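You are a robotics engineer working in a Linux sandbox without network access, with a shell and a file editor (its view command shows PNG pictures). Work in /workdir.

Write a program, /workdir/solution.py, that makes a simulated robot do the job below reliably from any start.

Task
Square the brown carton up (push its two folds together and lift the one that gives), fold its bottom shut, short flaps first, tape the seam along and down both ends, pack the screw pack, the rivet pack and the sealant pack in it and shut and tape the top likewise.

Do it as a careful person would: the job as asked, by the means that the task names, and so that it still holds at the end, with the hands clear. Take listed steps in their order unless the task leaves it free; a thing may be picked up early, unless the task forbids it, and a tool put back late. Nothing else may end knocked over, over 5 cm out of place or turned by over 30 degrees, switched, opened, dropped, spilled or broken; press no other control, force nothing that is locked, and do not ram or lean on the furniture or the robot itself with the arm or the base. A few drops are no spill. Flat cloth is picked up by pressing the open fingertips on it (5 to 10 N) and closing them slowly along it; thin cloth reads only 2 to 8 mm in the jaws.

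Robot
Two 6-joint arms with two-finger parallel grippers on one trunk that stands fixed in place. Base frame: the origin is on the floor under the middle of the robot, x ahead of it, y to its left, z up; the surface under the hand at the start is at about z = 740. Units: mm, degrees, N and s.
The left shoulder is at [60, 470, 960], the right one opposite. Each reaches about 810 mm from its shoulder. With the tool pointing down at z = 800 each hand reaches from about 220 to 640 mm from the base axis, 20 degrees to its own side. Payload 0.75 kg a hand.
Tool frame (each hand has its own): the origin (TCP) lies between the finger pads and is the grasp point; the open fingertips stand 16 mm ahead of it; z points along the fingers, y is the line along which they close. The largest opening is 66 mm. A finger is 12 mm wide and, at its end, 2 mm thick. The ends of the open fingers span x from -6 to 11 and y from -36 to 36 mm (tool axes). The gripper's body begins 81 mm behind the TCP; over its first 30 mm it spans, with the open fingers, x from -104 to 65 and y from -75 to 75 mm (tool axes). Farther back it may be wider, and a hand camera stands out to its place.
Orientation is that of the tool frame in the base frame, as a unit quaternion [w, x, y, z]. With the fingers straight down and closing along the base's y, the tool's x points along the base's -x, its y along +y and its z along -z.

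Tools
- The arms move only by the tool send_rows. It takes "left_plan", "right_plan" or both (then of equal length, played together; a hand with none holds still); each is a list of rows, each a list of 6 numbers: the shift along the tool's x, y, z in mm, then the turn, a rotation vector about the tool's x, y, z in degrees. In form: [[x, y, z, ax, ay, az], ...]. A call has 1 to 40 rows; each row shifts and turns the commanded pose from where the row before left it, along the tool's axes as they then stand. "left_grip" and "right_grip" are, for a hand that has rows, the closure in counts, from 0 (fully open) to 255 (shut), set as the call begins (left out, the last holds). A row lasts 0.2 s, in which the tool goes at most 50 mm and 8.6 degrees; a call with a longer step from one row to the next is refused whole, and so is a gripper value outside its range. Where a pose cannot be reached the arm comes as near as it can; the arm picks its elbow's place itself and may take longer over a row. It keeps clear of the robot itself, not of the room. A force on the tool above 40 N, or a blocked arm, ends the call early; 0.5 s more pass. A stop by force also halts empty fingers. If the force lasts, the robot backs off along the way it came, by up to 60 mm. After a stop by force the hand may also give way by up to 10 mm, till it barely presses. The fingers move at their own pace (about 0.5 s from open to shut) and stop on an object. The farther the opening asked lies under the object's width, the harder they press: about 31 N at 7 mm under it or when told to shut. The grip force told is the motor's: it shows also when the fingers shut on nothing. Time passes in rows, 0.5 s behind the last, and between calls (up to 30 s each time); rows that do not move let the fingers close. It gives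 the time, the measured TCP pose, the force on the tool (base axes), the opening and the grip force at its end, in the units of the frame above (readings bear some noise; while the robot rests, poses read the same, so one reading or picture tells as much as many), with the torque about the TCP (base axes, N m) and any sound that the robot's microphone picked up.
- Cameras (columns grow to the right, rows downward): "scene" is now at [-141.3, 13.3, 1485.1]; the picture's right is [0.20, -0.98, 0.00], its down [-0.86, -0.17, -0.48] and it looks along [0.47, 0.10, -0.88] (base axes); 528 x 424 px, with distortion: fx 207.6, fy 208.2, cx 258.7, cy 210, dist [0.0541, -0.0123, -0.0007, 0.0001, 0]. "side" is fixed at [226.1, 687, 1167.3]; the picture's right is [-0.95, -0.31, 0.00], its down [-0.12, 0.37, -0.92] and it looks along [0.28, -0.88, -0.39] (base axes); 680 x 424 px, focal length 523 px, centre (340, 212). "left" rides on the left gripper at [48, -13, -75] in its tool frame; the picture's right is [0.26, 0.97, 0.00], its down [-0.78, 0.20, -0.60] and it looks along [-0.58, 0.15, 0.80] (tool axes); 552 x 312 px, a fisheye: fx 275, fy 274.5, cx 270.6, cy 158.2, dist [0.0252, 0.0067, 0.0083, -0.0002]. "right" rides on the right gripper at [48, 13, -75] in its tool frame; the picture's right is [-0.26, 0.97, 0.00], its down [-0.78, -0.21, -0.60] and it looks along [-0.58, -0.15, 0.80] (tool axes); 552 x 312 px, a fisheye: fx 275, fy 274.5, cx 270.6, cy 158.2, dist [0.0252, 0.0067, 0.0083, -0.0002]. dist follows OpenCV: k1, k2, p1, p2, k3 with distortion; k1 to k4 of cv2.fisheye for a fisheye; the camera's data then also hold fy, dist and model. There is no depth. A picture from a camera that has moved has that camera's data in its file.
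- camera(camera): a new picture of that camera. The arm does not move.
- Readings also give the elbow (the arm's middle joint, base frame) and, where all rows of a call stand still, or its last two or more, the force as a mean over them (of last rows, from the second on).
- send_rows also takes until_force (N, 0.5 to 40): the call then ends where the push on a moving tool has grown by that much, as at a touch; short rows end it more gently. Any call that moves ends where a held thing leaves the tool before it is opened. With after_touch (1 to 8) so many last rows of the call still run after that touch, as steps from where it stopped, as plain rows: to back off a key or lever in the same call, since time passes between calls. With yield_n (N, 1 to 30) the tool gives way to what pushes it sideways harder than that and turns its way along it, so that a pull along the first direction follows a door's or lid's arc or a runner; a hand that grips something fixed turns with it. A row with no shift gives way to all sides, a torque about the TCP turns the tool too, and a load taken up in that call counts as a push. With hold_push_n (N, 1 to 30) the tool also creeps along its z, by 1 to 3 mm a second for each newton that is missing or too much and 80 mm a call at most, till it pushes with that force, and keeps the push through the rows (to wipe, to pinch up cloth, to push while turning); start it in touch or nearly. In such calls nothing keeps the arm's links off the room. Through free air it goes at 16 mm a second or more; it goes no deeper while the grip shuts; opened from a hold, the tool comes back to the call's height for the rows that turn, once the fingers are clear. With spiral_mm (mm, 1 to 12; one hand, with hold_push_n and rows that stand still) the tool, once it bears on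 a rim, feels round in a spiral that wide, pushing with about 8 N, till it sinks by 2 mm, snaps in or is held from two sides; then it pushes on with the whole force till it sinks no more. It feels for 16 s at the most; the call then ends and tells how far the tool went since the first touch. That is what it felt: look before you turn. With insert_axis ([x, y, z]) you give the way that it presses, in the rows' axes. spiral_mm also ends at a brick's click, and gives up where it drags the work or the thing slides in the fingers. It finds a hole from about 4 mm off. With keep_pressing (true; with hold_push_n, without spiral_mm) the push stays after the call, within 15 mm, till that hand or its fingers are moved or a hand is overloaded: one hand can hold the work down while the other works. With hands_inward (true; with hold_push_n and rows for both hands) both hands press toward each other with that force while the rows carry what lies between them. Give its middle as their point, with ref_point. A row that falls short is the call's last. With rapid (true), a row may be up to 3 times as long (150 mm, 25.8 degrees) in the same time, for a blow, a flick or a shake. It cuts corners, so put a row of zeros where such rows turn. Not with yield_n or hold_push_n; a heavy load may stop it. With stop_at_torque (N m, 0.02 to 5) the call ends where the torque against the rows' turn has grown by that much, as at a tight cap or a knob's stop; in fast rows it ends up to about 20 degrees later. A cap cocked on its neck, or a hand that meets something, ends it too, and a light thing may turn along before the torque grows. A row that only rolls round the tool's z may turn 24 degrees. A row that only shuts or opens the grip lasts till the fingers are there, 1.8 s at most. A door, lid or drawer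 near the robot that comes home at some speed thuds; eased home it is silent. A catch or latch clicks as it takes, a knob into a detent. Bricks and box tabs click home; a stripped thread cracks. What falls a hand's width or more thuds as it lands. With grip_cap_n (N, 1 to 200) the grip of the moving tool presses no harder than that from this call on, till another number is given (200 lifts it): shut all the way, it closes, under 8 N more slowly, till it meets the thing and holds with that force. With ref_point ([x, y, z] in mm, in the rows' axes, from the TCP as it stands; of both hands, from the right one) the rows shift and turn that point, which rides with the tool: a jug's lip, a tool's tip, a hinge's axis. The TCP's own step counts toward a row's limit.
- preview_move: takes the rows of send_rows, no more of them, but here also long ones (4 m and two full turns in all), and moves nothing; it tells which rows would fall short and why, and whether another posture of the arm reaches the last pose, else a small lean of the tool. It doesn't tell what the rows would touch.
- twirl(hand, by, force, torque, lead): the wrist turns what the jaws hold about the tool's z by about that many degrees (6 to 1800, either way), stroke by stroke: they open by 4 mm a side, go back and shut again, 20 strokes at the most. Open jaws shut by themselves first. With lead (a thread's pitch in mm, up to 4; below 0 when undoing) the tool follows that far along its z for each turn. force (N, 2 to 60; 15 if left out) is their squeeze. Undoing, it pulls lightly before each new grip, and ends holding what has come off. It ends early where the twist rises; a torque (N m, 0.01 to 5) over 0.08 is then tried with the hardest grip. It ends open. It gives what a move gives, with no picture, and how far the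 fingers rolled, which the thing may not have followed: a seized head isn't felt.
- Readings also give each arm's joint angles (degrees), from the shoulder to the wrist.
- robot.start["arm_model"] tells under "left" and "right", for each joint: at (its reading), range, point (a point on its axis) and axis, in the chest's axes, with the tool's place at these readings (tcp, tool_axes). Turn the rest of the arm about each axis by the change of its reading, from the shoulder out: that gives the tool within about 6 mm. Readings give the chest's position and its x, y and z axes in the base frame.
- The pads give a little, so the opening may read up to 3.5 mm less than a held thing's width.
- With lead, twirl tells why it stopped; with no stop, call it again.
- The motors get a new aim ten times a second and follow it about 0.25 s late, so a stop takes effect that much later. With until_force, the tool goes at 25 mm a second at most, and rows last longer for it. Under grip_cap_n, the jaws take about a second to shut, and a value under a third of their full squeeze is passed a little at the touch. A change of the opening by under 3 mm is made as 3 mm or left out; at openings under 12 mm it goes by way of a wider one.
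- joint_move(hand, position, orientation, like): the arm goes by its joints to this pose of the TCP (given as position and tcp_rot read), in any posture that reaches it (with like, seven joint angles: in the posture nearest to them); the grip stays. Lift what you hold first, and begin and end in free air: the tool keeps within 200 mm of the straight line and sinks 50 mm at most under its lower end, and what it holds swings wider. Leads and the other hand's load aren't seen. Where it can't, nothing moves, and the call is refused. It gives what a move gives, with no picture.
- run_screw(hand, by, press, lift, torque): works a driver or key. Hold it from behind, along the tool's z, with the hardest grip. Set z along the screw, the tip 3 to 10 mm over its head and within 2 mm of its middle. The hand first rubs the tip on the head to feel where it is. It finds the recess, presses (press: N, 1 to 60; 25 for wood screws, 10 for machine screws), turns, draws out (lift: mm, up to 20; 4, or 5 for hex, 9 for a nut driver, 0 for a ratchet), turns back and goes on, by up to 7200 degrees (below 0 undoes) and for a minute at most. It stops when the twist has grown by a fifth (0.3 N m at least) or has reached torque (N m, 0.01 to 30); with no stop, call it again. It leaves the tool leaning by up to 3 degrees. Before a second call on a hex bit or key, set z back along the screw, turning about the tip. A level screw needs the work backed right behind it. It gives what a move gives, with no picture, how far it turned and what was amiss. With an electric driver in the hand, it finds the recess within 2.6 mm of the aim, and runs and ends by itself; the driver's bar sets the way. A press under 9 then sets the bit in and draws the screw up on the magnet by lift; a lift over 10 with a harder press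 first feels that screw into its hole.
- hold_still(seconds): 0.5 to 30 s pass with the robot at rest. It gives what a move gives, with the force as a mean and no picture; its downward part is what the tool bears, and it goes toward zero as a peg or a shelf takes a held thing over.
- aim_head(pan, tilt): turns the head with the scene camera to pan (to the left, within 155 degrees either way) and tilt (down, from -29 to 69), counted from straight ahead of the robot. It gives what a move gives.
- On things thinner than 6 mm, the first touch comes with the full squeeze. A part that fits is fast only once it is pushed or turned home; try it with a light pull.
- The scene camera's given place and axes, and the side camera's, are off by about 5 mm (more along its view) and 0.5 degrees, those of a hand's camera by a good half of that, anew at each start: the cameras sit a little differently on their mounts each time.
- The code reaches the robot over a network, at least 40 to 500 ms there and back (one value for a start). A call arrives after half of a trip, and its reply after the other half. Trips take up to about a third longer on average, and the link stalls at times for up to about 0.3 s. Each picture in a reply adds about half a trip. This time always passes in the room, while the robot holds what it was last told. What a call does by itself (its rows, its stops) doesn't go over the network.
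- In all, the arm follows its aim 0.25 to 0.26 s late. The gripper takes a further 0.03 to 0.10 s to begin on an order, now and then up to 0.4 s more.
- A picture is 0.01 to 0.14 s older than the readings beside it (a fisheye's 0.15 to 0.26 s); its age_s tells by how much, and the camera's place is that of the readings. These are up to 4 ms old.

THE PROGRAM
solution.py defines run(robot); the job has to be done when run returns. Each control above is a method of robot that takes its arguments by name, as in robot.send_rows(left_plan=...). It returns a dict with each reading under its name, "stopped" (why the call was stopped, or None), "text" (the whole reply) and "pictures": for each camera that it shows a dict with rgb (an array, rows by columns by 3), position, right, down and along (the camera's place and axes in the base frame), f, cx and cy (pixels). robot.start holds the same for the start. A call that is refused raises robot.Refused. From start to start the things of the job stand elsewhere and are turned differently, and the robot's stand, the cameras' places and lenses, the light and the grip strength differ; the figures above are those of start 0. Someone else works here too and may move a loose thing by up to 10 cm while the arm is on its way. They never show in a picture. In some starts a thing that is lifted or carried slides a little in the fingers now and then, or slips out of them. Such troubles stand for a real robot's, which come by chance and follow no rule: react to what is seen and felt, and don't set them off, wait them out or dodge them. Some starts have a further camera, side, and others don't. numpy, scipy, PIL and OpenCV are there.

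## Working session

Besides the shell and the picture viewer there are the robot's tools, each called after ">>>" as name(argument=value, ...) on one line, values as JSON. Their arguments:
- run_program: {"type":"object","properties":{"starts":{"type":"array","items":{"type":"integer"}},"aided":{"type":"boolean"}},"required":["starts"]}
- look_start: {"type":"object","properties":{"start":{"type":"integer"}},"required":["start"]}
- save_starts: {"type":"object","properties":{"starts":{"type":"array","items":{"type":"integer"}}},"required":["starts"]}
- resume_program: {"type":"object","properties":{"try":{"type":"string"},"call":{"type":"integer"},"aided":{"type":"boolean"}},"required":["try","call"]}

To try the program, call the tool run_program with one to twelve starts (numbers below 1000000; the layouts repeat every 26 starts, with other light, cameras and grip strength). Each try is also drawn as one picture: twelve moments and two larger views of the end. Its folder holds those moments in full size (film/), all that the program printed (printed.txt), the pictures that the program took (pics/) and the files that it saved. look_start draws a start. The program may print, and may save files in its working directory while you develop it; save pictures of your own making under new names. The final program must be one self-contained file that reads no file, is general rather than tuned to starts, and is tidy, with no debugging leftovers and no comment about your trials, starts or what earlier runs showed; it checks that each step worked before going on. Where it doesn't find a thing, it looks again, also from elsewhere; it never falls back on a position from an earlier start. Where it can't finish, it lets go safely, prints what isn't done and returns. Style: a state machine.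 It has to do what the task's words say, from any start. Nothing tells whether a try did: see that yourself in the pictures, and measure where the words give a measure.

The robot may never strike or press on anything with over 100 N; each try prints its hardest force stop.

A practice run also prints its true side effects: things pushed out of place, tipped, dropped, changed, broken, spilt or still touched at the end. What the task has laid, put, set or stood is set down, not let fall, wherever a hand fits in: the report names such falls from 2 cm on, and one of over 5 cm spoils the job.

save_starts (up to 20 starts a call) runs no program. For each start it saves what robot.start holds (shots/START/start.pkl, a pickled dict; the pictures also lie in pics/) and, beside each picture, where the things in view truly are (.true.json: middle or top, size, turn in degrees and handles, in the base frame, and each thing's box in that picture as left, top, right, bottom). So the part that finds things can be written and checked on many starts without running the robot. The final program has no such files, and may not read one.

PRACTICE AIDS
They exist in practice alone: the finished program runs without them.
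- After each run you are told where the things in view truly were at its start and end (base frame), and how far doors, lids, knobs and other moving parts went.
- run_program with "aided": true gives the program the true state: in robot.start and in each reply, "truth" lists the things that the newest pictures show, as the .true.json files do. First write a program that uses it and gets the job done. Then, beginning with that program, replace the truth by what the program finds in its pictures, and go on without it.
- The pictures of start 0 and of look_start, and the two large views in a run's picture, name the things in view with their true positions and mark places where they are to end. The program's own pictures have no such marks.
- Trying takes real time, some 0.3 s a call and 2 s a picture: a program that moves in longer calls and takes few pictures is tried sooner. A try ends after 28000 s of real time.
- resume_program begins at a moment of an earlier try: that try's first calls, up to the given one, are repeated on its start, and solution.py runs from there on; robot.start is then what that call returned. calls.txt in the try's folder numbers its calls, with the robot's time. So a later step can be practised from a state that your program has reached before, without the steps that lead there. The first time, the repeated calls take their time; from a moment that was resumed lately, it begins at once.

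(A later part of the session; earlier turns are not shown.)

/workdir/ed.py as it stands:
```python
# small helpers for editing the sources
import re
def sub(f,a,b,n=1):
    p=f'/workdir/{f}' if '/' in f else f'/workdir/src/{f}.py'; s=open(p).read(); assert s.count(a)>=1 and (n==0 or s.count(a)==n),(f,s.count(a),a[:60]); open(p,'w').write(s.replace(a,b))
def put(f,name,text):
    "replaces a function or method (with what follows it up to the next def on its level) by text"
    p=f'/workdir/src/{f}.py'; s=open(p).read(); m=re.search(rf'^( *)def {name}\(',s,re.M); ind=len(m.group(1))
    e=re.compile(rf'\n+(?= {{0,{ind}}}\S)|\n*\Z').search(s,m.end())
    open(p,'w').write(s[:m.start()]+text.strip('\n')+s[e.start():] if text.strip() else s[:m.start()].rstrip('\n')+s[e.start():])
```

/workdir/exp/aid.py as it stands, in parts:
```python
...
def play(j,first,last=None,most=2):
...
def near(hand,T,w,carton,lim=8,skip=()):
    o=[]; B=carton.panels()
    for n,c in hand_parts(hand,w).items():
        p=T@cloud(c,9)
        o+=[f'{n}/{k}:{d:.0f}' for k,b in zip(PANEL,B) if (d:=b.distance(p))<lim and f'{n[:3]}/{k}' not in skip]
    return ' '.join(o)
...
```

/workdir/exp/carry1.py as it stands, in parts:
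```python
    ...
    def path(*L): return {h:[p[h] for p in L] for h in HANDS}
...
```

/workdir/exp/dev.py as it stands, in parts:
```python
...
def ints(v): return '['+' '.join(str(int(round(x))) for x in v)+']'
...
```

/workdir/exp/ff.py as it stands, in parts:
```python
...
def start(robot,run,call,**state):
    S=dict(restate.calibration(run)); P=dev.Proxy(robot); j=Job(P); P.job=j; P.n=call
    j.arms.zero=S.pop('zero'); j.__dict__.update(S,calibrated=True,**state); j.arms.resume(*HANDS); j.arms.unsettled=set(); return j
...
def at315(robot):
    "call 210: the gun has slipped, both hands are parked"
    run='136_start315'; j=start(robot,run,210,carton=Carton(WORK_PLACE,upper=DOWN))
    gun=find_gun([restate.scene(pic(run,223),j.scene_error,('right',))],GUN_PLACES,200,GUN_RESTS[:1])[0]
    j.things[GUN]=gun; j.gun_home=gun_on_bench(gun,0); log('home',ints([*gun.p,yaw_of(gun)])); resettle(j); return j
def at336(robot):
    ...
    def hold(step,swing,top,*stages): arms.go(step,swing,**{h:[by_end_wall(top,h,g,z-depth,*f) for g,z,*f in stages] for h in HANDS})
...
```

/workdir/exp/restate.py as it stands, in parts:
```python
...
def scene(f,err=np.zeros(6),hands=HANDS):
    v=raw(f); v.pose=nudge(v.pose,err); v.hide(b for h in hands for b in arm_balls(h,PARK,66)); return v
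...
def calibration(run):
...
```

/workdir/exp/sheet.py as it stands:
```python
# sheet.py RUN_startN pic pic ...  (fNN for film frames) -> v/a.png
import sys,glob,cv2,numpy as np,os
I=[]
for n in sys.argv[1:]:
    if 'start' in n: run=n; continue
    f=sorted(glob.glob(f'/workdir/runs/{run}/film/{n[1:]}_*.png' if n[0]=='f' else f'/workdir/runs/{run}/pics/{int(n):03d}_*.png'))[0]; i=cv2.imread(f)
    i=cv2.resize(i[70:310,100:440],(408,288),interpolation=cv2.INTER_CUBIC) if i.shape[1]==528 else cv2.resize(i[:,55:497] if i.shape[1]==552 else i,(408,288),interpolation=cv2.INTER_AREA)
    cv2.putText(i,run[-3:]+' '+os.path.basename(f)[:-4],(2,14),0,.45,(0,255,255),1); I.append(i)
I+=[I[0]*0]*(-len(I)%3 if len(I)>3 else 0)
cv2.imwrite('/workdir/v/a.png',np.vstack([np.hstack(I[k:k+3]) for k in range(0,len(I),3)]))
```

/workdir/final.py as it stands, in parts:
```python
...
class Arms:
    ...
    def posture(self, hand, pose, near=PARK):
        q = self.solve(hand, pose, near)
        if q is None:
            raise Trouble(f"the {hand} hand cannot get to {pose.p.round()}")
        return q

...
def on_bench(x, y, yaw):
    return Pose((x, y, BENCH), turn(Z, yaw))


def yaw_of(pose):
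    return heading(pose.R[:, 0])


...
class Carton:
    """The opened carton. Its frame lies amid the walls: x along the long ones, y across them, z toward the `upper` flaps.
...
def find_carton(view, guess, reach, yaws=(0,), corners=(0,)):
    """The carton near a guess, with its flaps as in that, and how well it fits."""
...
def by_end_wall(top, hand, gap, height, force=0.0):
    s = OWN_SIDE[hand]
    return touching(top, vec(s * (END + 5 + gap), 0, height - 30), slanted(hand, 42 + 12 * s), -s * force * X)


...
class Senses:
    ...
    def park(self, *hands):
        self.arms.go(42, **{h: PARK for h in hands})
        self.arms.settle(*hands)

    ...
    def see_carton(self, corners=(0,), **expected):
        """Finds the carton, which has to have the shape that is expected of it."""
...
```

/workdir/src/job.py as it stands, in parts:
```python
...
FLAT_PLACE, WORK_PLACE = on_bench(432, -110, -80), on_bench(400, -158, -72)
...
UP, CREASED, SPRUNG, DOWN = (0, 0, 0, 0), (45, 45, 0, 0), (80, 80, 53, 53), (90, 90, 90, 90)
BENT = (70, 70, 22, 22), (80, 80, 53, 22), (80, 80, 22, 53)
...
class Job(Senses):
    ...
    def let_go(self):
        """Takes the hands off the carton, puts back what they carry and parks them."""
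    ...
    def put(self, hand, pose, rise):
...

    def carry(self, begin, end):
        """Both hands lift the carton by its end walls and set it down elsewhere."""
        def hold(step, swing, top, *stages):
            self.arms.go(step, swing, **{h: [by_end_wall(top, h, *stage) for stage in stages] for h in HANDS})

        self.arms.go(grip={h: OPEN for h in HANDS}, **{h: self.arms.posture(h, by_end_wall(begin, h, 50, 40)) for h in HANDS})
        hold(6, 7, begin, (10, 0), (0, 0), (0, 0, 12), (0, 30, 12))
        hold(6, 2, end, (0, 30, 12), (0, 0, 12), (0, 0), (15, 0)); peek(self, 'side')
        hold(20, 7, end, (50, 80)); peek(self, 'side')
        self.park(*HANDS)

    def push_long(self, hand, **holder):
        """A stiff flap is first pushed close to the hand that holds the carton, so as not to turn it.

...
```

View /workdir/v/a.png

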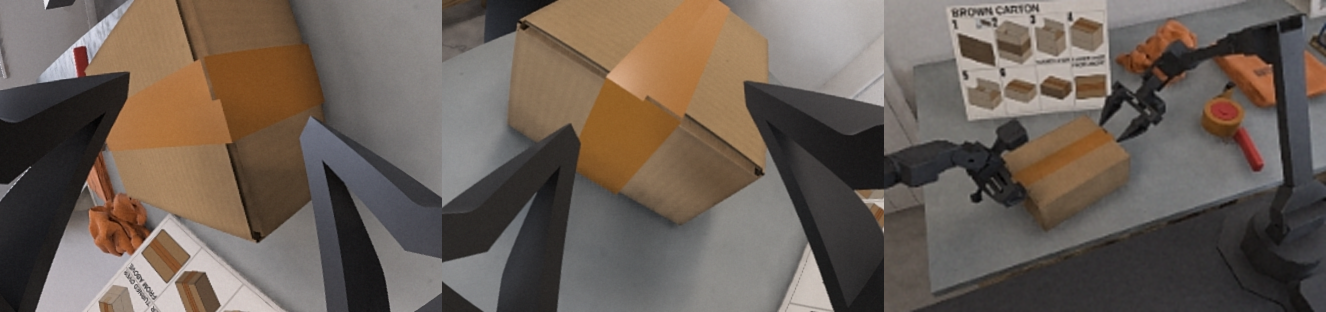

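>>> resume_program(try="148_start336", call=392)

```text
start 336: the program crashed; ended at 1006 s after 44 calls; force stops 1, the hardest at 43 N; side effects: parcel back top is still touched; picture: runs/150_start336/film.png
truly, at the start (base frame, mm): screw pack middle [326.0, 44.0, 760.0], turned -74.0 degrees; brown carton inside top [443.0, -232.0, 828.0], turned -91.0 degrees; rivet pack middle [446.0, 109.0, 758.0], turned -69.0 degrees; sealant pack middle [503.0, -4.0, 757.0], turned -122.0 degrees; brown carton back wall middle [486.0, -402.0, 752.0], turned to 178.0 degrees (shut 90.0, open 0.0); brown carton back bottom flap middle [392.0, -401.0, 752.0], turned to 0.0 degrees (shut 90.0, open 0.0); brown carton right wall middle [485.0, -438.0, 745.0], turned to 2.0 degrees (shut 90.0, open 0.0); brown carton right bottom flap middle [395.0, -436.0, 745.0], turned to -0.0 degrees (shut 90.0, open 0.0); brown carton back top flap middle [580.0, -404.0, 752.0], turned to 0.0 degrees (shut 90.0, open 0.0); brown carton right top flap middle [575.0, -439.0, 745.0], turned to -0.0 degrees (shut 90.0, open 0.0); brown carton front bottom flap middle [394.0, -231.0, 742.0], turned to 0.0 degrees (shut 90.0, open 0.0); brown carton left wall middle [488.0, -197.0, 749.0], turned to 2.0 degrees (shut 90.0, open 0.0); brown carton left bottom flap middle [398.0, -196.0, 749.0], turned to 0.0 degrees (shut 90.0, open 0.0); brown carton front top flap middle [582.0, -234.0, 742.0], turned to 0.0 degrees (shut 90.0, open 0.0); brown carton left top flap middle [578.0, -199.0, 749.0], turned to 0.0 degrees (shut 90.0, open 0.0); red tape gun middle [432.0, -623.0, 769.0], turned -11.0 degrees
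truly, at the end (base frame, mm): brown carton middle [491.0, -134.0, 792.0], turned -77.0 degrees; brown carton left top flap middle [391.0, -81.0, 839.0], turned to 90.0 degrees (shut 90.0, open 0.0); brown carton right top flap middle [424.0, -235.0, 839.0], turned to 90.0 degrees (shut 90.0, open 0.0); brown carton right wall middle [435.0, -276.0, 792.0], turned to 87.8 degrees (shut 90.0, open 0.0); brown carton left wall middle [379.0, -39.0, 792.0], turned to 87.8 degrees (shut 90.0, open 0.0); brown carton back top flap middle [366.0, -171.0, 843.0], turned to 90.3 degrees (shut 90.0, open 0.0); brown carton front top flap middle [449.0, -144.0, 843.0], turned to 90.2 degrees (shut 90.0, open 0.0); brown carton back wall middle [324.0, -181.0, 792.0], turned to 92.2 degrees (shut 90.0, open 0.0); brown carton back bottom flap middle [366.0, -171.0, 742.0], turned to 90.0 degrees (shut 90.0, open 0.0); carton leaflet middle [775.0, -176.0, 873.0], turned -101.0 degrees; red tape gun middle [432.0, -628.0, 769.0], turned -12.0 degrees
truly, parts that move: brown carton back wall turns from 90 (shut) to 0 (open) degrees: 178 at the start, 92.2 to 178 on the way, 92.2 at the end; brown carton back bottom flap turns from 90 (shut) to 0 (open) degrees: 0 at the start, 0 to 90 on the way, 90 at the end; brown carton right wall turns from 90 (shut) to 0 (open) degrees: 2 at the start, 2 to 87.8 on the way, 87.8 at the end; brown carton right bottom flap turns from 90 (shut) to 0 (open) degrees: -0 at the start, -0 to -0 on the way, -0 at the end; brown carton back top flap turns from 90 (shut) to 0 (open) degrees: 0 at the start, 0 to 90.3 on the way, 90.3 at the end; brown carton right top flap turns from 90 (shut) to 0 (open) degrees: -0 at the start, -0 to 90 on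 the way, 90 at the end; brown carton front bottom flap turns from 90 (shut) to 0 (open) degrees: 0 at the start, 0 to 0 on the way, 0 at the end; brown carton left wall turns from 90 (shut) to 0 (open) degrees: 2 at the start, 2 to 87.8 on the way, 87.8 at the end
Traceback (most recent call last):
  File "solution.py", line 5, in run
    log('OLD CARRY'); c=j.see_carton(); j.carry(c.top(),c.but(place=WORK_PLACE).top()); j.see_carton(place=WORK_PLACE)
                                        ~~~~~~~^^^^^^^^^^^^^^^^^^^^^^^^^^^^^^^^^^^^^^^
  File "/workdir/src/job.py", line 334, in carry
    hold(6, 2, end, (0, 30, 12), (0, 0, 12), (0, 0), (15, 0)); peek(self, 'side')
    ~~~~^^^^^^^^^^^^^^^^^^^^^^^^^^^^^^^^^^^^^^^^^^^^^^^^^^^^^
  File "/workdir/src/job.py", line 330, in hold
    self.arms.go(step, swing, **{h: [by_end_wall(top, h, *stage) for stage in stages] for h in HANDS})
    ~~~~~~~~~~~~^^^^^^^^^^^^^^^^^^^^^^^^^^^^^^^^^^^^^^^^^^^^^^^^^^^^^^^^^^^^^^^^^^^^^^^^^^^^^^^^^^^^^^
  File "/workdir/src/arms.py", line 178, in go
    check(not self.stopped and len(free) == len(ends), "an arm was stopped on its way")
    ~~~~~^^^^^^^^^^^^^^^^^^^^^^^^^^^^^^^^^^^^^^^^^^^^^^^^^^^^^^^^^^^^^^^^^^^^^^^^^^^^^^
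  File "/workdir/src/arms.py", line 18, in check
    raise Trouble(otherwise)
dev.Trouble: an arm was stopped on its way
```

```bash
cd /workdir && grep -a -A12 "OLD CARRY" runs/150_start336/log.txt | cut -c1-330; python3 exp/sheet.py 150_start336 f09 f10 f11; ls runs/150_start336/film
```

```text
OLD CARRY
   truth@433:
      carton [402 -159] y-78 c92 moved [0 0 0] fit 0.95
#434 t999 L[358 23 858] e[-5 4 -6] a2 F[1 -2 3] w66 R[447 -347 858] e[4 -1 2] a0 F[0 -1 1] w66
#435 t1003 L[368 -30 847] e[-5 -1 -7] a1 F[-2 8 -3] w66 R[433 -290 851] e[1 7 5] a1 F[6 -8 -3] w66
#436 t1006 L[362 -40 860] e[0 0 0] a0 F[-2 4 5] w66 R[445 -278 854] e[0 0 0] a0 F[0 -1 0] w66 stopped in row 10 (right hand): passed its limit at 43 N 
00_891s.png
01_920s.png
02_920s.png
03_970s.png
04_971s.png
05_979s.png
06_979s.png
07_981s.png
08_983s.png
09_994s.png
10_994s.png
11_1006s.png
```

View /workdir/v/a.png

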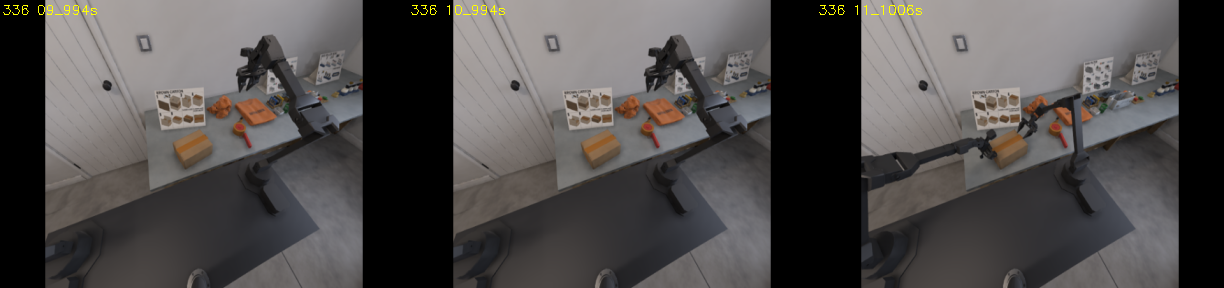

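```bash
cd /workdir && python3 - <<'E'
from ed import *
sub('job','''"""Both hands lift the carton by its end walls and set it down elsewhere."""''','''"""Both hands move the carton by its end walls. They lift it so little that fingers that slip stay under its rim."""''')
sub('job','''        hold(6, 7, begin, (10, 0), (0, 0), (0, 0, 12), (0, 30, 12))
        hold(6, 2, end, (0, 30, 12), (0, 0, 12), (0, 0), (15, 0))''','''        hold(6, 7, begin, (10, 0), (0, 0), (0, 0, 12))
        hold(4, 7, begin, (0, 14, 12))
        hold(6, 2, end, (0, 14, 12), (0, 0, 12), (0, 0), (15, 0))''')
E
cat > solution.py <<'E'
import sys; sys.path.insert(0,'/workdir/exp')
from ff import *
def move(j,*end):
    end=on_bench(*end); c=j.see_carton(); log('CARRY to',ints([*end.p[:2],yaw_of(end)])); j.robot.quiet=False
    try: j.carry(c.top(),c.but(place=end).top())
    except Trouble as t: log('!!',t); j.let_go()
    j.robot.quiet=True; j.see_carton(place=end)
def run(robot):
    if robot.start['clock']>800:
        j=at336(robot); j.robot.quiet=True; play(j,'tape_right_end','tape_seam'); play(j,'recover','check_seam')
        move(j,400,-158,-72); move(j,375,-125,-90); log('CENTRED'); play(j,'shut_again','check_seam')
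    else:
        j=at315(robot); j.robot.quiet=True; j.carton=j.carton.but(upper=SPRUNG)
        move(j,400,-158,-72); move(j,385,-135,-84); move(j,400,-158,-72); move(j,405,-160,-80); log('CENTRED'); play(j,'shut_again','keep_shut')
E
```

```text
(no output)
```

>>> resume_program(try="148_start336", call=392)

```text
start 336: the program ran to its end; ended at 1257 s after 158 calls; force stops 0; side effects: none; picture: runs/151_start336/film.png
truly, at the start (base frame, mm): screw pack middle [326.0, 44.0, 760.0], turned -74.0 degrees; brown carton inside top [443.0, -232.0, 828.0], turned -91.0 degrees; rivet pack middle [446.0, 109.0, 758.0], turned -69.0 degrees; sealant pack middle [503.0, -4.0, 757.0], turned -122.0 degrees; brown carton back wall middle [486.0, -402.0, 752.0], turned to 178.0 degrees (shut 90.0, open 0.0); brown carton back bottom flap middle [392.0, -401.0, 752.0], turned to 0.0 degrees (shut 90.0, open 0.0); brown carton right wall middle [485.0, -438.0, 745.0], turned to 2.0 degrees (shut 90.0, open 0.0); brown carton right bottom flap middle [395.0, -436.0, 745.0], turned to -0.0 degrees (shut 90.0, open 0.0); brown carton back top flap middle [580.0, -404.0, 752.0], turned to 0.0 degrees (shut 90.0, open 0.0); brown carton right top flap middle [575.0, -439.0, 745.0], turned to -0.0 degrees (shut 90.0, open 0.0); brown carton front bottom flap middle [394.0, -231.0, 742.0], turned to 0.0 degrees (shut 90.0, open 0.0); brown carton left wall middle [488.0, -197.0, 749.0], turned to 2.0 degrees (shut 90.0, open 0.0); brown carton left bottom flap middle [398.0, -196.0, 749.0], turned to 0.0 degrees (shut 90.0, open 0.0); brown carton front top flap middle [582.0, -234.0, 742.0], turned to 0.0 degrees (shut 90.0, open 0.0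); brown carton left top flap middle [578.0, -199.0, 749.0], turned to 0.0 degrees (shut 90.0, open 0.0); red tape gun middle [432.0, -623.0, 769.0], turned -11.0 degrees
truly, at the end (base frame, mm): brown carton middle [494.0, -132.0, 792.0], turned -73.0 degrees; brown carton right top flap middle [432.0, -236.0, 839.0], turned to 90.0 degrees (shut 90.0, open 0.0); brown carton right wall middle [446.0, -277.0, 792.0], turned to 87.7 degrees (shut 90.0, open 0.0); red tape gun middle [428.0, -628.0, 769.0], turned -13.0 degrees; brown carton back top flap middle [371.0, -176.0, 843.0], turned to 90.2 degrees (shut 90.0, open 0.0)
truly, parts that move: brown carton back wall turns from 90 (shut) to 0 (open) degrees: 178 at the start, 92.2 to 178 on the way, 92.3 at the end; brown carton back bottom flap turns from 90 (shut) to 0 (open) degrees: 0 at the start, 0 to 90 on the way, 90 at the end; brown carton right wall turns from 90 (shut) to 0 (open) degrees: 2 at the start, 2 to 87.8 on the way, 87.7 at the end; brown carton right bottom flap turns from 90 (shut) to 0 (open) degrees: -0 at the start, -0 to 89.7 on the way, 89.7 at the end; brown carton back top flap turns from 90 (shut) to 0 (open) degrees: 0 at the start, 0 to 90.3 on the way, 90.2 at the end; brown carton right top flap turns from 90 (shut) to 0 (open) degrees: -0 at the start, -0 to 90 on the way, 90 at the end; brown carton front bottom flap turns from 90 (shut) to 0 (open) degrees: 0 at the start, 0 to 90 on the way, 90 at the end; brown carton left wall turns from 90 (shut) to 0 (open) degrees: 2 at the start, 2 to 87.8 on the way, 87.7 at the end
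```

```bash
cd /workdir; grep -a -A200 "CARRY" runs/151_start336/log.txt | grep -av "^== \|truth@\|roller\|climb" | cut -c1-200
```

```text
CARRY to [400 -158 -72]
#434 t1000 L[359 22 859] e[-5 3 -6] a2 F[1 -1 2] w66 R[445 -345 856] e[1 1 0] a0 F[1 0 2] w66
#435 t1003 L[372 -28 820] e[-2 2 -5] a2 F[-5 14 1] w66 R[434 -298 813] e[1 0 -3] a0 F[3 -12 1] w66
#436 t1005 L[369 -29 825] e[-5 1 -14] a2 F[-2 10 -3] w66 R[435 -295 831] e[2 2 1] a1 F[7 -11 -3] w66
#437 t1008 L[351 -16 817] e[-4 2 -7] a2 F[4 -6 -2] w66 R[455 -305 817] e[6 2 1] a1 F[-5 1 2] w66
#439 t1010 L[342 19 897] e[-2 3 -8] a2 F[4 -6 -2] w66 R[465 -337 901] e[6 3 5] a2 F[0 0 -3] w66
#441 t1014 L[354 470 1175] e[-20 0 0] a2 F[0 0 -4] w66 R[374 -466 1183] e[0 4 8] a2 F[0 0 -3] w66
      carton [409 -154] y-74 c92 moved [-1 10 -2] fit 0.95
      carton [409 -154] y-74 c92 moved [0 0 0] fit 0.95
CARRY to [375 -125 -90]
#444 t1019 L[354 25 859] e[-5 4 -5] a2 F[0 0 3] w66 R[461 -337 854] e[0 2 -2] a1 F[0 -1 2] w66
#445 t1022 L[371 -25 820] e[-1 2 -5] a2 F[-8 18 1] w66 R[447 -290 811] e[-1 0 -5] a1 F[3 -12 -1] w66
#446 t1024 L[369 -25 829] e[-3 2 -9] a2 F[-1 10 -4] w66 R[448 -288 830] e[1 2 0] a1 F[7 -10 -2] w66
#447 t1029 L[372 27 817] e[-3 5 -7] a2 F[4 -5 -2] w66 R[375 -282 811] e[0 -1 -5] a1 F[2 1 -1] w66
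#449 t1031 L[370 62 897] e[-5 5 -7] a2 F[4 -5 -2] w66 R[378 -317 898] e[3 -1 2] a1 F[-1 0 -3] w66
#451 t1036 L[352 475 1176] e[-22 5 1] a2 F[-1 0 -3] w66 R[375 -467 1182] e[1 3 7] a2 F[1 0 -2] w66
      carton [374 -123] y-92 c92 moved [-2 -1 -2] fit 0.9
CENTRED
-- shut_again
      carton [374 -123] y-92 c92 moved [0 0 0] fit 0.88
      carton [407 -153] y-73 c92 moved [-2 8 -1] fit 0.93
-- keep_shut
      carton [407 -154] y-73 c90 moved [1 0 0] fit 0.91
      tips [-86 11 6] [81 29 9]
-- fetch_gun
      gun [429 -621 -13 0 58]
      close  tap [435 -621 769 -12] moved [6 0] fit 0.93 0.92
      close  tap [434 -621 769 -12] moved [-1 0] fit 0.93 0.94
-- seat_gun
      seat [59.4 -5.6  7.1  0.5 -0.2] 0.96691924
      seat [-0.8 -0.3 -2.1 -0.2  0.4] 0.93557096
-- tape_right_end
#497 t1136 R[483 -422 904] e[0 6 -6] a1 F[4 -5 -7] w26 g20 heard: rip
#498 t1137 R[484 -422 924] e[1 6 1] a1 F[4 -7 -10] w28 g20 heard: rip, snap, rip
#499 t1139 R[485 -426 936] e[2 2 0] a1 F[6 -8 -12] w32 g20 heard: rip
-- tape_seam
#503 t1151 R[447 -289 1052] e[7 2 11] a2 F[0 -3 12] w22 g20 heard: rip
#504 t1156 R[413 -185 1055] e[4 6 1] a1 F[-3 -2 6] w22 g20 heard: rip, rip, rip
#508 t1167 R[360 -11 1052] e[5 5 -1] a1 F[-1 -5 5] w22 g20 heard: rip, rip, rip
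-- tape_left_end
#520 t1186 R[304 139 907] e[-4 2 -9] a1 F[-2 -5 0] w26 g20 heard: rip
#522 t1188 R[305 139 901] e[-3 3 3] a1 F[-2 -3 -1] w27 g20 heard: rip
#527 t1203 R[336 58 1004] e[4 2 -7] a1 F[1 8 -7] w24 g20 heard: snap
-- return_gun
      seat [-2.  17.3 -2.3 -0.4  1.1] 0.929128
      gun [426 -623 -13 0 57]
-- check_seam
      recognise True:1470/0.95 False:1419/0.92
      tape [165 168 171 172] [105 100 98 98] [188 193 197]
      tape [160 155 147 130] [114 114 114 115] [271 273 272]
      carton [408 -154] y-73 c90 moved [0 0 1] fit 0.88
!! DONE
```

```bash
cd /workdir && head -3 solution.py
```

```text
import sys; sys.path.insert(0,'/workdir/exp')
from ff import *
def move(j,*end):
```

>>> resume_program(try="136_start315", call=210)

```text
start 315: the program ran to its end; ended at 586 s after 63 calls; force stops 0; side effects: parcel back bottom is still touched; parcel front bottom is still touched; parcel screws is still touched; parcel rivets is still touched; parcel sealant is still touched; picture: runs/152_start315/film.png
truly, at the start (base frame, mm): brown carton middle [489.0, -132.0, 742.0], turned -120.0 degrees; screw pack middle [387.0, 134.0, 760.0], turned -93.0 degrees; brown carton inside top [450.0, -110.0, 828.0], turned -120.0 degrees; rivet pack middle [421.0, 228.0, 758.0], turned -92.0 degrees; sealant pack middle [520.0, 119.0, 757.0], turned 143.0 degrees; brown carton front bottom flap middle [408.0, -86.0, 742.0], turned to 0.0 degrees (shut 90.0, open 0.0); brown carton back bottom flap middle [323.0, -233.0, 752.0], turned to 0.0 degrees (shut 90.0, open 0.0); brown carton left bottom flap middle [429.0, -57.0, 749.0], turned to 0.0 degrees (shut 90.0, open 0.0); brown carton right bottom flap middle [309.0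, -265.0, 745.0], turned to -0.0 degrees (shut 90.0, open 0.0); brown carton back wall middle [405.0, -280.0, 752.0], turned to 178.0 degrees (shut 90.0, open 0.0); brown carton left wall middle [507.0, -102.0, 749.0], turned to 2.0 degrees (shut 90.0, open 0.0); brown carton front top flap middle [571.0, -179.0, 742.0], turned to 0.0 degrees (shut 90.0, open 0.0); brown carton left top flap middle [585.0, -147.0, 749.0], turned to 0.0 degrees (shut 90.0, open 0.0); brown carton back top flap middle [486.0, -327.0, 752.0], turned to 0.0 degrees (shut 90.0, open 0.0)
truly, at the end (base frame, mm): brown carton middle [297.0, -194.0, 876.0], turned -70.0 degrees; screw pack middle [76.0, -89.0, 853.0], turned -90.0 degrees; brown carton inside top [378.0, -164.0, 921.0], turned -70.0 degrees; rivet pack middle [77.0, 1.0, 851.0], turned -90.0 degrees; sealant pack middle [78.0, 92.0, 850.0], turned 89.0 degrees; brown carton left bottom flap middle [351.0, -94.0, 923.0], turned to 90.0 degrees (shut 90.0, open 0.0); brown carton left wall middle [338.0, -53.0, 876.0], turned to 87.7 degrees (shut 90.0, open 0.0); brown carton front bottom flap middle [337.0, -179.0, 927.0], turned to 90.3 degrees (shut 90.0, open 0.0); brown carton back bottom flap middle [422.0, -156.0, 927.0], turned to 90.3 degrees (shut 90.0, open 0.0); brown carton back wall middle [462.0, -141.0, 876.0], turned to 92.3 degrees (shut 90.0, open 0.0); brown carton left top flap middle [338.0, -52.0, 787.0], turned to -0.2 degrees (shut 90.0, open 0.0); brown carton right bottom flap middle [408.0, -241.0, 923.0], turned to 90.0 degrees (shut 90.0, open 0.0); brown carton back top flap middle [462.0, -141.0, 783.0], turned to -0.2 degrees (shut 90.0, open 0.0); brown carton front top flap middle [298.0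, -193.0, 783.0], turned to 1.5 degrees (shut 90.0, open 0.0); brown carton right wall middle [421.0, -282.0, 876.0], turned to 87.7 degrees (shut 90.0, open 0.0); brown carton right top flap middle [421.0, -282.0, 787.0], turned to 0.4 degrees (shut 90.0, open 0.0)
truly, parts that move: brown carton front bottom flap turns from 90 (shut) to 0 (open) degrees: 0 at the start, -0.7 to 90.3 on the way, 90.3 at the end; brown carton back bottom flap turns from 90 (shut) to 0 (open) degrees: 0 at the start, -9.4 to 90.3 on the way, 90.3 at the end; brown carton left bottom flap turns from 90 (shut) to 0 (open) degrees: 0 at the start, 0 to 103.4 on the way, 90 at the end; brown carton right bottom flap turns from 90 (shut) to 0 (open) degrees: -0 at the start, -0 to 111.3 on the way, 90 at the end; brown carton back wall turns from 90 (shut) to 0 (open) degrees: 178 at the start, 90.3 to 178 on the way, 92.3 at the end; brown carton left wall turns from 90 (shut) to 0 (open) degrees: 2 at the start, 2 to 89.7 on the way, 87.7 at the end; brown carton front top flap turns from 90 (shut) to 0 (open) degrees: 0 at the start, -1 to 6.1 on the way, 1.5 at the end; brown carton left top flap turns from 90 (shut) to 0 (open) degrees: 0 at the start, -0.3 to 0 on the way, -0.2 at the end
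```

```bash
cd /workdir; grep -a -B3 -A200 "CARRY" runs/152_start315/log.txt | grep -av "^== \|truth@\|roller\|climb" | cut -c1-160
```

```text
#213 t459 L[370 468 1178] e[-4 -2 3] a1 F[4 0 3] w66 R[371 -470 1177] e[-3 0 2] a1 F[4 0 3] w24
      carton [401 -162] y-71 c90 moved [5 0 1] fit 1.0 0.68 1.0 0.07 0.0 0.0 0.94
CARRY to [400 -158 -72]
#215 t464 L[339 8 950] e[-3 -1 2] a0 F[-1 -1 3] w66 R[462 -343 940] e[-1 0 -1] a0 F[1 0 1] w66
#216 t467 L[359 -38 912] e[1 0 3] a0 F[-7 18 0] w66 R[446 -298 896] e[-1 -1 -4] a0 F[7 -13 0] w66
#217 t469 L[357 -38 917] e[-2 0 -6] a1 F[-3 11 -3] w66 R[444 -297 911] e[-3 -1 -4] a1 F[5 -12 -2] w66
#218 t471 L[350 -22 905] e[-4 -4 -3] a1 F[4 -6 -1] w66 R[446 -307 899] e[-2 0 -1] a0 F[-5 0 1] w66
#220 t473 L[340 14 984] e[-4 -1 -5] a1 F[4 -6 0] w66 R[458 -341 979] e[-1 0 -1] a0 F[1 1 -3] w66
#222 t477 L[371 468 1172] e[-3 -2 -2] a1 F[1 0 -1] w66 R[372 -469 1176] e[-2 1 1] a0 F[1 0 -3] w66
      carton [399 -159] y-70 c90 moved [1 -1 2] fit 0.94
      carton [399 -159] y-70 c90 moved [0 0 0] fit 0.95
CARRY to [385 -135 -84]
#225 t482 L[337 11 950] e[-1 -2 2] a0 F[0 0 2] w66 R[462 -339 940] e[-2 0 0] a0 F[0 0 1] w66
#226 t486 L[355 -35 910] e[1 0 2] a0 F[-7 18 0] w66 R[446 -294 896] e[-1 -2 -4] a1 F[8 -12 1] w66
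#227 t487 L[354 -34 914] e[0 0 -9] a1 F[-3 11 -4] w66 R[443 -293 911] e[-4 -1 -3] a1 F[5 -12 -3] w66
#228 t491 L[366 8 906] e[-4 -3 -2] a0 F[4 -5 -1] w66 R[399 -290 898] e[-2 1 -2] a0 F[1 0 1] w66
#230 t493 L[362 47 982] e[-4 1 -6] a1 F[1 1 -3] w66 R[404 -326 980] e[-1 -1 0] a0 F[-1 1 -3] w66
#232 t498 L[372 468 1173] e[-2 -2 -2] a1 F[0 0 -3] w66 R[371 -470 1177] e[-3 0 2] a0 F[0 0 -3] w66
      carton [369 -136] y-82 c90 moved [-1 -16 2] fit 0.93
      carton [369 -136] y-82 c90 moved [0 0 0] fit 0.9
CARRY to [400 -158 -72]
#235 t503 L[343 44 950] e[-2 -1 1] a0 F[0 -2 2] w66 R[392 -326 939] e[-2 0 -1] a0 F[0 0 2] w66
#236 t506 L[352 -6 912] e[1 -1 3] a0 F[-6 20 0] w66 R[386 -278 897] e[-1 -2 -3] a1 F[3 -14 1] w66
#237 t508 L[351 -5 915] e[-1 0 -8] a1 F[-1 12 -4] w66 R[383 -277 911] e[-4 -1 -3] a1 F[0 -12 -4] w66
#238 t512 L[351 -21 904] e[-4 -3 -4] a0 F[5 -7 -1] w66 R[447 -307 900] e[-1 0 0] a0 F[-6 0 1] w66
#240 t514 L[339 14 984] e[-5 -2 -5] a1 F[3 -4 -1] w66 R[457 -340 979] e[-2 0 -1] a0 F[0 1 -3] w66
#242 t518 L[372 468 1172] e[-2 -2 -3] a1 F[1 0 -2] w66 R[370 -470 1176] e[-4 0 1] a0 F[1 -1 -2] w66
      carton [367 -170] y-70 c90 moved [2 -35 2] fit 0.95
      carton [367 -170] y-70 c90 moved [0 0 0] fit 0.94
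CARRY to [405 -160 -80]
#245 t523 L[301 -2 949] e[-3 -3 0] a0 F[0 0 2] w66 R[431 -350 939] e[-3 0 -1] a0 F[1 1 2] w66
#246 t526 L[321 -47 911] e[-1 -1 2] a0 F[-9 21 0] w66 R[414 -305 896] e[-3 -2 -4] a0 F[6 -13 0] w66
#247 t528 L[321 -47 916] e[-1 0 -6] a1 F[-3 9 -2] w66 R[414 -304 911] e[-3 -1 -4] a1 F[4 -13 -3] w66
#248 t532 L[376 -18 906] e[-4 -3 -3] a0 F[5 -7 -1] w66 R[427 -314 897] e[-5 0 -3] a1 F[-5 1 1] w66
#250 t534 L[371 18 986] e[-3 -2 -3] a1 F[4 -4 -2] w66 R[436 -348 979] e[-2 0 -1] a0 F[0 1 -4] w66
#252 t539 L[372 469 1175] e[-2 -1 0] a0 F[5 0 3] w66 R[370 -471 1177] e[-4 -1 2] a0 F[0 0 -3] w66
      carton [373 -166] y-78 c90 moved [1 -33 2] fit 0.93
CENTRED
-- shut_again
      carton [372 -166] y-78 c90 moved [0 0 0] fit 0.93
      carton [380 -166] y-70 c90 moved [2 -21 2] fit 0.94
-- keep_shut
      carton [381 -166] y-71 c90 moved [0 1 -2] fit 0.99
      tips [-82 -1 7] [76 29 8]
```

```bash
cd /workdir && python3 - <<'E'
from ed import *
put('job','carry','''    def carry(self, begin, end):
        """Both hands move the carton by its end walls. They lift it so little that fingers that slip stay under its rim."""
        def hold(step, swing, top, *stages):
            self.arms.go(step, swing, **{h: [by_end_wall(top, h, *stage) for stage in stages] for h in HANDS})

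        low, high = (0, 14) if self.carton.lower else (-12, 18)
        self.arms.go(grip={h: OPEN for h in HANDS}, **{h: self.arms.posture(h, by_end_wall(begin, h, 50, 40)) for h in HANDS})
        hold(6, 7, begin, (10, low), (0, low), (0, low, 12))
        hold(4, 7, begin, (0, high, 12))
        hold(6, 2, end, (0, high, 12), (0, low, 12), (0, low), (15, low))
        hold(20, 7, end, (50, 80))
        self.park(*HANDS)
''')
E
grep -n "def carry" -B3 -A16 src/job.py | cut -c1-120
cat > /tmp/t.py <<'E'
import sys; sys.path.insert(0,'/workdir/exp')
from aid import *
for up in (CREASED,SPRUNG,*BENT):
    c=Carton(WORK_PLACE,upper=up)
    for low in (0,-12): print(up,low,[near(h,by_end_wall(c.top(),h,0,low),66,c,10) for h in HANDS])
E
python3 /tmp/t.py | cut -c1-260; sed -i 's/move(j,400,-158,-72); move(j,385,-135,-84); move(j,400,-158,-72); move(j,405,-160,-80)/move(j,375,-135,-86); move(j,405,-160,-80)/' solution.py
```

```text
324-                carton = self.see_carton(place=WORK_PLACE)
325-        return carton
326-
327:    def carry(self, begin, end):
328-        """Both hands move the carton by its end walls. They lift it so little that fingers that slip stay under its
329-        def hold(step, swing, top, *stages):
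330-            self.arms.go(step, swing, **{h: [by_end_wall(top, h, *stage) for stage in stages] for h in HANDS})
331-
332-        low, high = (0, 14) if self.carton.lower else (-12, 18)
333-        self.arms.go(grip={h: OPEN for h in HANDS}, **{h: self.arms.posture(h, by_end_wall(begin, h, 50, 40)) for h 
334-        hold(6, 7, begin, (10, low), (0, low), (0, low, 12))
335-        hold(4, 7, begin, (0, high, 12))
336-        hold(6, 2, end, (0, high, 12), (0, low, 12), (0, low), (15, low))
337-        hold(20, 7, end, (50, 80))
338-        self.park(*HANDS)
339-
340-    def push_long(self, hand, **holder):
341-        """A stiff flap is first pushed close to the hand that holds the carton, so as not to turn it.
342-
343-        If the carton has slid away all the same, that hand tells how far, and the flap is pushed once more."""
(45, 45, 0, 0) 0 ['tip+/Lwall:-1 tip+/Lup:5 tip-/Lwall:-1 tip-/Lup:5', 'tip+/Rwall:-1 tip-/Rwall:-1']
(45, 45, 0, 0) -12 ['tip+/Lwall:-1 tip+/Lup:8 fing+/Lwall:7 fing+/Lup:8 tip-/Lwall:-1 tip-/Lup:8 fing-/Lwall:7 fing-/Lup:8', 'tip+/Rwall:-1 tip-/Rwall:-1']
(80, 80, 53, 53) 0 ['tip+/Lwall:-1 tip+/Lup:6 tip-/Lwall:-1 tip-/Lup:6', 'tip+/Rwall:-1 tip-/Rwall:-1']
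(80, 80, 53, 53) -12 ['tip+/Lwall:-1 tip+/Lup:9 fing+/Lwall:7 fing+/Lup:9 tip-/Lwall:-1 tip-/Lup:9 fing-/Lwall:7 fing-/Lup:9', 'tip+/Rwall:-1 tip-/Rwall:-1']
(70, 70, 22, 22) 0 ['tip+/Lwall:-1 tip+/Lup:6 tip-/Lwall:-1 tip-/Lup:6', 'tip+/Rwall:-1 tip-/Rwall:-1']
(70, 70, 22, 22) -12 ['tip+/Lwall:-1 tip+/Lup:9 fing+/Lwall:7 fing+/Lup:9 tip-/Lwall:-1 tip-/Lup:9 fing-/Lwall:7 fing-/Lup:9', 'tip+/Rwall:-1 tip-/Rwall:-1']
(80, 80, 53, 22) 0 ['tip+/Lwall:-1 tip+/Lup:6 tip-/Lwall:-1 tip-/Lup:6', 'tip+/Rwall:-1 tip-/Rwall:-1']
(80, 80, 53, 22) -12 ['tip+/Lwall:-1 tip+/Lup:9 fing+/Lwall:7 fing+/Lup:9 tip-/Lwall:-1 tip-/Lup:9 fing-/Lwall:7 fing-/Lup:9', 'tip+/Rwall:-1 tip-/Rwall:-1']
(80, 80, 22, 53) 0 ['tip+/Lwall:-1 tip+/Lup:6 tip-/Lwall:-1 tip-/Lup:6', 'tip+/Rwall:-1 tip-/Rwall:-1']
(80, 80, 22, 53) -12 ['tip+/Lwall:-1 tip+/Lup:9 fing+/Lwall:7 fing+/Lup:9 tip-/Lwall:-1 tip-/Lup:9 fing-/Lwall:7 fing-/Lup:9', 'tip+/Rwall:-1 tip-/Rwall:-1']
```

>>> resume_program(try="136_start315", call=210)

```text
start 315: the program ran to its end; ended at 592 s after 51 calls; force stops 0; side effects: parcel back bottom is still touched; parcel front bottom is still touched; parcel screws is still touched; parcel rivets is still touched; parcel sealant is still touched; picture: runs/153_start315/film.png
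truly, at the start (base frame, mm): brown carton middle [489.0, -132.0, 742.0], turned -120.0 degrees; screw pack middle [387.0, 134.0, 760.0], turned -93.0 degrees; brown carton inside top [450.0, -110.0, 828.0], turned -120.0 degrees; rivet pack middle [421.0, 228.0, 758.0], turned -92.0 degrees; sealant pack middle [520.0, 119.0, 757.0], turned 143.0 degrees; brown carton front bottom flap middle [408.0, -86.0, 742.0], turned to 0.0 degrees (shut 90.0, open 0.0); brown carton back bottom flap middle [323.0, -233.0, 752.0], turned to 0.0 degrees (shut 90.0, open 0.0); brown carton left bottom flap middle [429.0, -57.0, 749.0], turned to 0.0 degrees (shut 90.0, open 0.0); brown carton right bottom flap middle [309.0, -265.0, 745.0], turned to -0.0 degrees (shut 90.0, open 0.0); brown carton back wall middle [405.0, -280.0, 752.0], turned to 178.0 degrees (shut 90.0, open 0.0); brown carton left wall middle [507.0, -102.0, 749.0], turned to 2.0 degrees (shut 90.0, open 0.0); brown carton front top flap middle [571.0, -179.0, 742.0], turned to 0.0 degrees (shut 90.0, open 0.0); brown carton left top flap middle [585.0, -147.0, 749.0], turned to 0.0 degrees (shut 90.0, open 0.0); brown carton back top flap middle [486.0, -327.0, 752.0], turned to 0.0 degrees (shut 90.0, open 0.0)
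truly, at the end (base frame, mm): brown carton middle [282.0, -197.0, 876.0], turned -72.0 degrees; screw pack middle [76.0, -89.0, 853.0], turned -90.0 degrees; brown carton inside top [364.0, -171.0, 921.0], turned -72.0 degrees; rivet pack middle [77.0, 1.0, 851.0], turned -90.0 degrees; sealant pack middle [78.0, 92.0, 850.0], turned 89.0 degrees; brown carton left bottom flap middle [339.0, -99.0, 923.0], turned to 90.0 degrees (shut 90.0, open 0.0); brown carton left wall middle [328.0, -58.0, 876.0], turned to 87.7 degrees (shut 90.0, open 0.0); brown carton back bottom flap middle [408.0, -163.0, 927.0], turned to 90.3 degrees (shut 90.0, open 0.0); brown carton front bottom flap middle [323.0, -184.0, 927.0], turned to 90.3 degrees (shut 90.0, open 0.0); brown carton back wall middle [449.0, -150.0, 876.0], turned to 92.3 degrees (shut 90.0, open 0.0); brown carton left top flap middle [327.0, -58.0, 787.0], turned to -0.2 degrees (shut 90.0, open 0.0); brown carton right bottom flap middle [391.0, -248.0, 923.0], turned to 90.0 degrees (shut 90.0, open 0.0); brown carton back top flap middle [449.0, -150.0, 783.0], turned to 0.1 degrees (shut 90.0, open 0.0); brown carton front top flap middle [282.0, -197.0, 783.0], turned to 0.5 degrees (shut 90.0, open 0.0); brown carton right wall middle [403.0, -290.0, 876.0], turned to 87.7 degrees (shut 90.0, open 0.0); brown carton right top flap middle [402.0, -289.0, 787.0], turned to 0.4 degrees (shut 90.0, open 0.0)
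truly, parts that move: brown carton front bottom flap turns from 90 (shut) to 0 (open) degrees: 0 at the start, 0 to 90.3 on the way, 90.3 at the end; brown carton back bottom flap turns from 90 (shut) to 0 (open) degrees: 0 at the start, 0 to 90.3 on the way, 90.3 at the end; brown carton left bottom flap turns from 90 (shut) to 0 (open) degrees: 0 at the start, 0 to 90 on the way, 90 at the end; brown carton right bottom flap turns from 90 (shut) to 0 (open) degrees: -0 at the start, -0 to 90 on the way, 90 at the end; brown carton back wall turns from 90 (shut) to 0 (open) degrees: 178 at the start, 92 to 178 on the way, 92.3 at the end; brown carton left wall turns from 90 (shut) to 0 (open) degrees: 2 at the start, 2 to 88 on the way, 87.7 at the end; brown carton front top flap turns from 90 (shut) to 0 (open) degrees: 0 at the start, 0 to 0.8 on the way, 0.5 at the end; brown carton left top flap turns from 90 (shut) to 0 (open) degrees: 0 at the start, -0.2 to 0 on the way, -0.2 at the end
```

```bash
cd /workdir; grep -a -B1 -A200 "CARRY" runs/153_start315/log.txt | grep -av "^== \|truth@\|roller\|climb" | cut -c1-160
```

```text
      carton [401 -163] y-71 c90 moved [5 0 1] fit 1.0 0.68 1.0 0.07 0.0 0.0 0.94
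CARRY to [375 -135 -86]
#215 t463 L[339 9 949] e[-3 -1 0] a0 F[1 0 2] w66 R[464 -344 941] e[1 0 0] a0 F[1 0 2] w66
#216 t467 L[359 -38 898] e[1 0 2] a0 F[-8 20 -2] w66 R[447 -298 884] e[0 -1 -4] a0 F[7 -12 0] w66
#217 t469 L[358 -37 922] e[0 1 -4] a1 F[-3 12 -4] w66 R[445 -297 915] e[-2 -1 -3] a1 F[5 -12 -4] w66
#218 t474 L[364 11 893] e[-1 -1 -4] a1 F[4 -8 -1] w66 R[387 -291 888] e[1 0 0] a0 F[2 1 1] w66
#219 t476 L[362 47 985] e[0 0 -3] a0 F[1 0 -2] w66 R[388 -326 979] e[-1 0 -1] a0 F[0 2 -4] w66
#220 t480 L[375 470 1176] e[1 0 1] a0 F[1 -1 -2] w66 R[372 -470 1174] e[-2 0 -1] a0 F[0 -1 -3] w66
      carton [368 -135] y-85 c90 moved [-1 -7 1] fit 0.96
      carton [368 -135] y-85 c90 moved [0 0 0] fit 0.95
CARRY to [405 -160 -80]
#223 t485 L[352 45 948] e[0 -1 -1] a0 F[0 0 3] w66 R[386 -326 941] e[1 -1 0] a0 F[1 -1 2] w66
#224 t489 L[360 -4 897] e[3 -1 1] a0 F[-4 17 0] w66 R[381 -278 886] e[1 -2 -2] a0 F[2 -13 1] w66
#225 t491 L[359 -3 923] e[2 0 -3] a1 F[-1 13 -4] w66 R[379 -276 917] e[-2 0 -2] a1 F[1 -12 -3] w66
#226 t496 L[376 -18 892] e[-3 -2 -5] a0 F[4 -7 -1] w66 R[431 -315 888] e[-1 -1 0] a0 F[-5 0 1] w66
#227 t498 L[372 21 981] e[-1 1 -7] a1 F[0 0 -3] w66 R[438 -350 978] e[0 -1 -2] a1 F[0 0 -2] w66
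#228 t502 L[374 471 1173] e[0 1 -2] a0 F[4 0 3] w66 R[373 -471 1175] e[-1 -1 0] a1 F[1 0 -4] w66
      carton [367 -167] y-78 c90 moved [0 -38 2] fit 0.93
CENTRED
-- shut_again
      carton [367 -167] y-78 c90 moved [0 0 0] fit 0.91
      carton [371 -168] y-69 c90 moved [1 -30 3] fit 0.96
      carton [370 -169] y-70 c90 moved [1 -32 2] fit 0.95
      carton [369 -169] y-70 c90 moved [1 -33 2] fit 0.93
-- keep_shut
      carton [365 -173] y-73 c90 moved [2 -4 -3] fit 0.98
      tips [-83 8 6] [73 39 8]
```

```bash
cd /workdir && cat > /tmp/t.py <<'E'
import sys; sys.path.insert(0,'/workdir/exp')
from restate import *
for run,ns in (('135_start303',(238,244)),('136_start308',(216,222,228,242,248)),('144_start328',(254,260))):
    e=calibration(run)['scene_error'] if os.path.exists(f'/workdir/runs/{run}/cal.pkl') else np.zeros(6); o=[]
    for n in ns:
        v=scene(glob.glob(f'/workdir/runs/{run}/pics/{n:03d}_*.png')[0],e)
        c,s=max((find_carton(v,Carton(WORK_PLACE,upper=u),60,(-16,-8,0,8)) for u in (CREASED,SPRUNG)),key=lambda r:r[1]); o+=[n,ints([*c.place.p[:2],yaw_of(c.place)])]
    print(run,*o)
E
timeout 60 python3 /tmp/t.py; ls runs/153_start315/*.png runs/153_start315/film | xargs -n1 basename | tr '\n' ' '
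```

```text
135_start303 238 [406 -167 -77] 244 [400 -154 -73]
136_start308 216 [400 -141 -82] 222 [407 -189 -70] 228 [408 -163 -73] 242 [391 -159 -79] 248 [400 -179 -70]
144_start328 254 [404 -175 -92] 260 [414 -152 -72]
film.png p214_scene.png p221_scene.png p222_scene.png p229_scene.png p230_scene.png p237_scene.png p244_scene.png p251_scene.png p260_scene.png film: 00_453s.png 01_459s.png 02_480s.png 03_481s.png 04_502s.png 05_502s.png 06_502s.png 07_523s.png 08_544s.png 09_564s.png 10_590s.png 11_592s.png 
```

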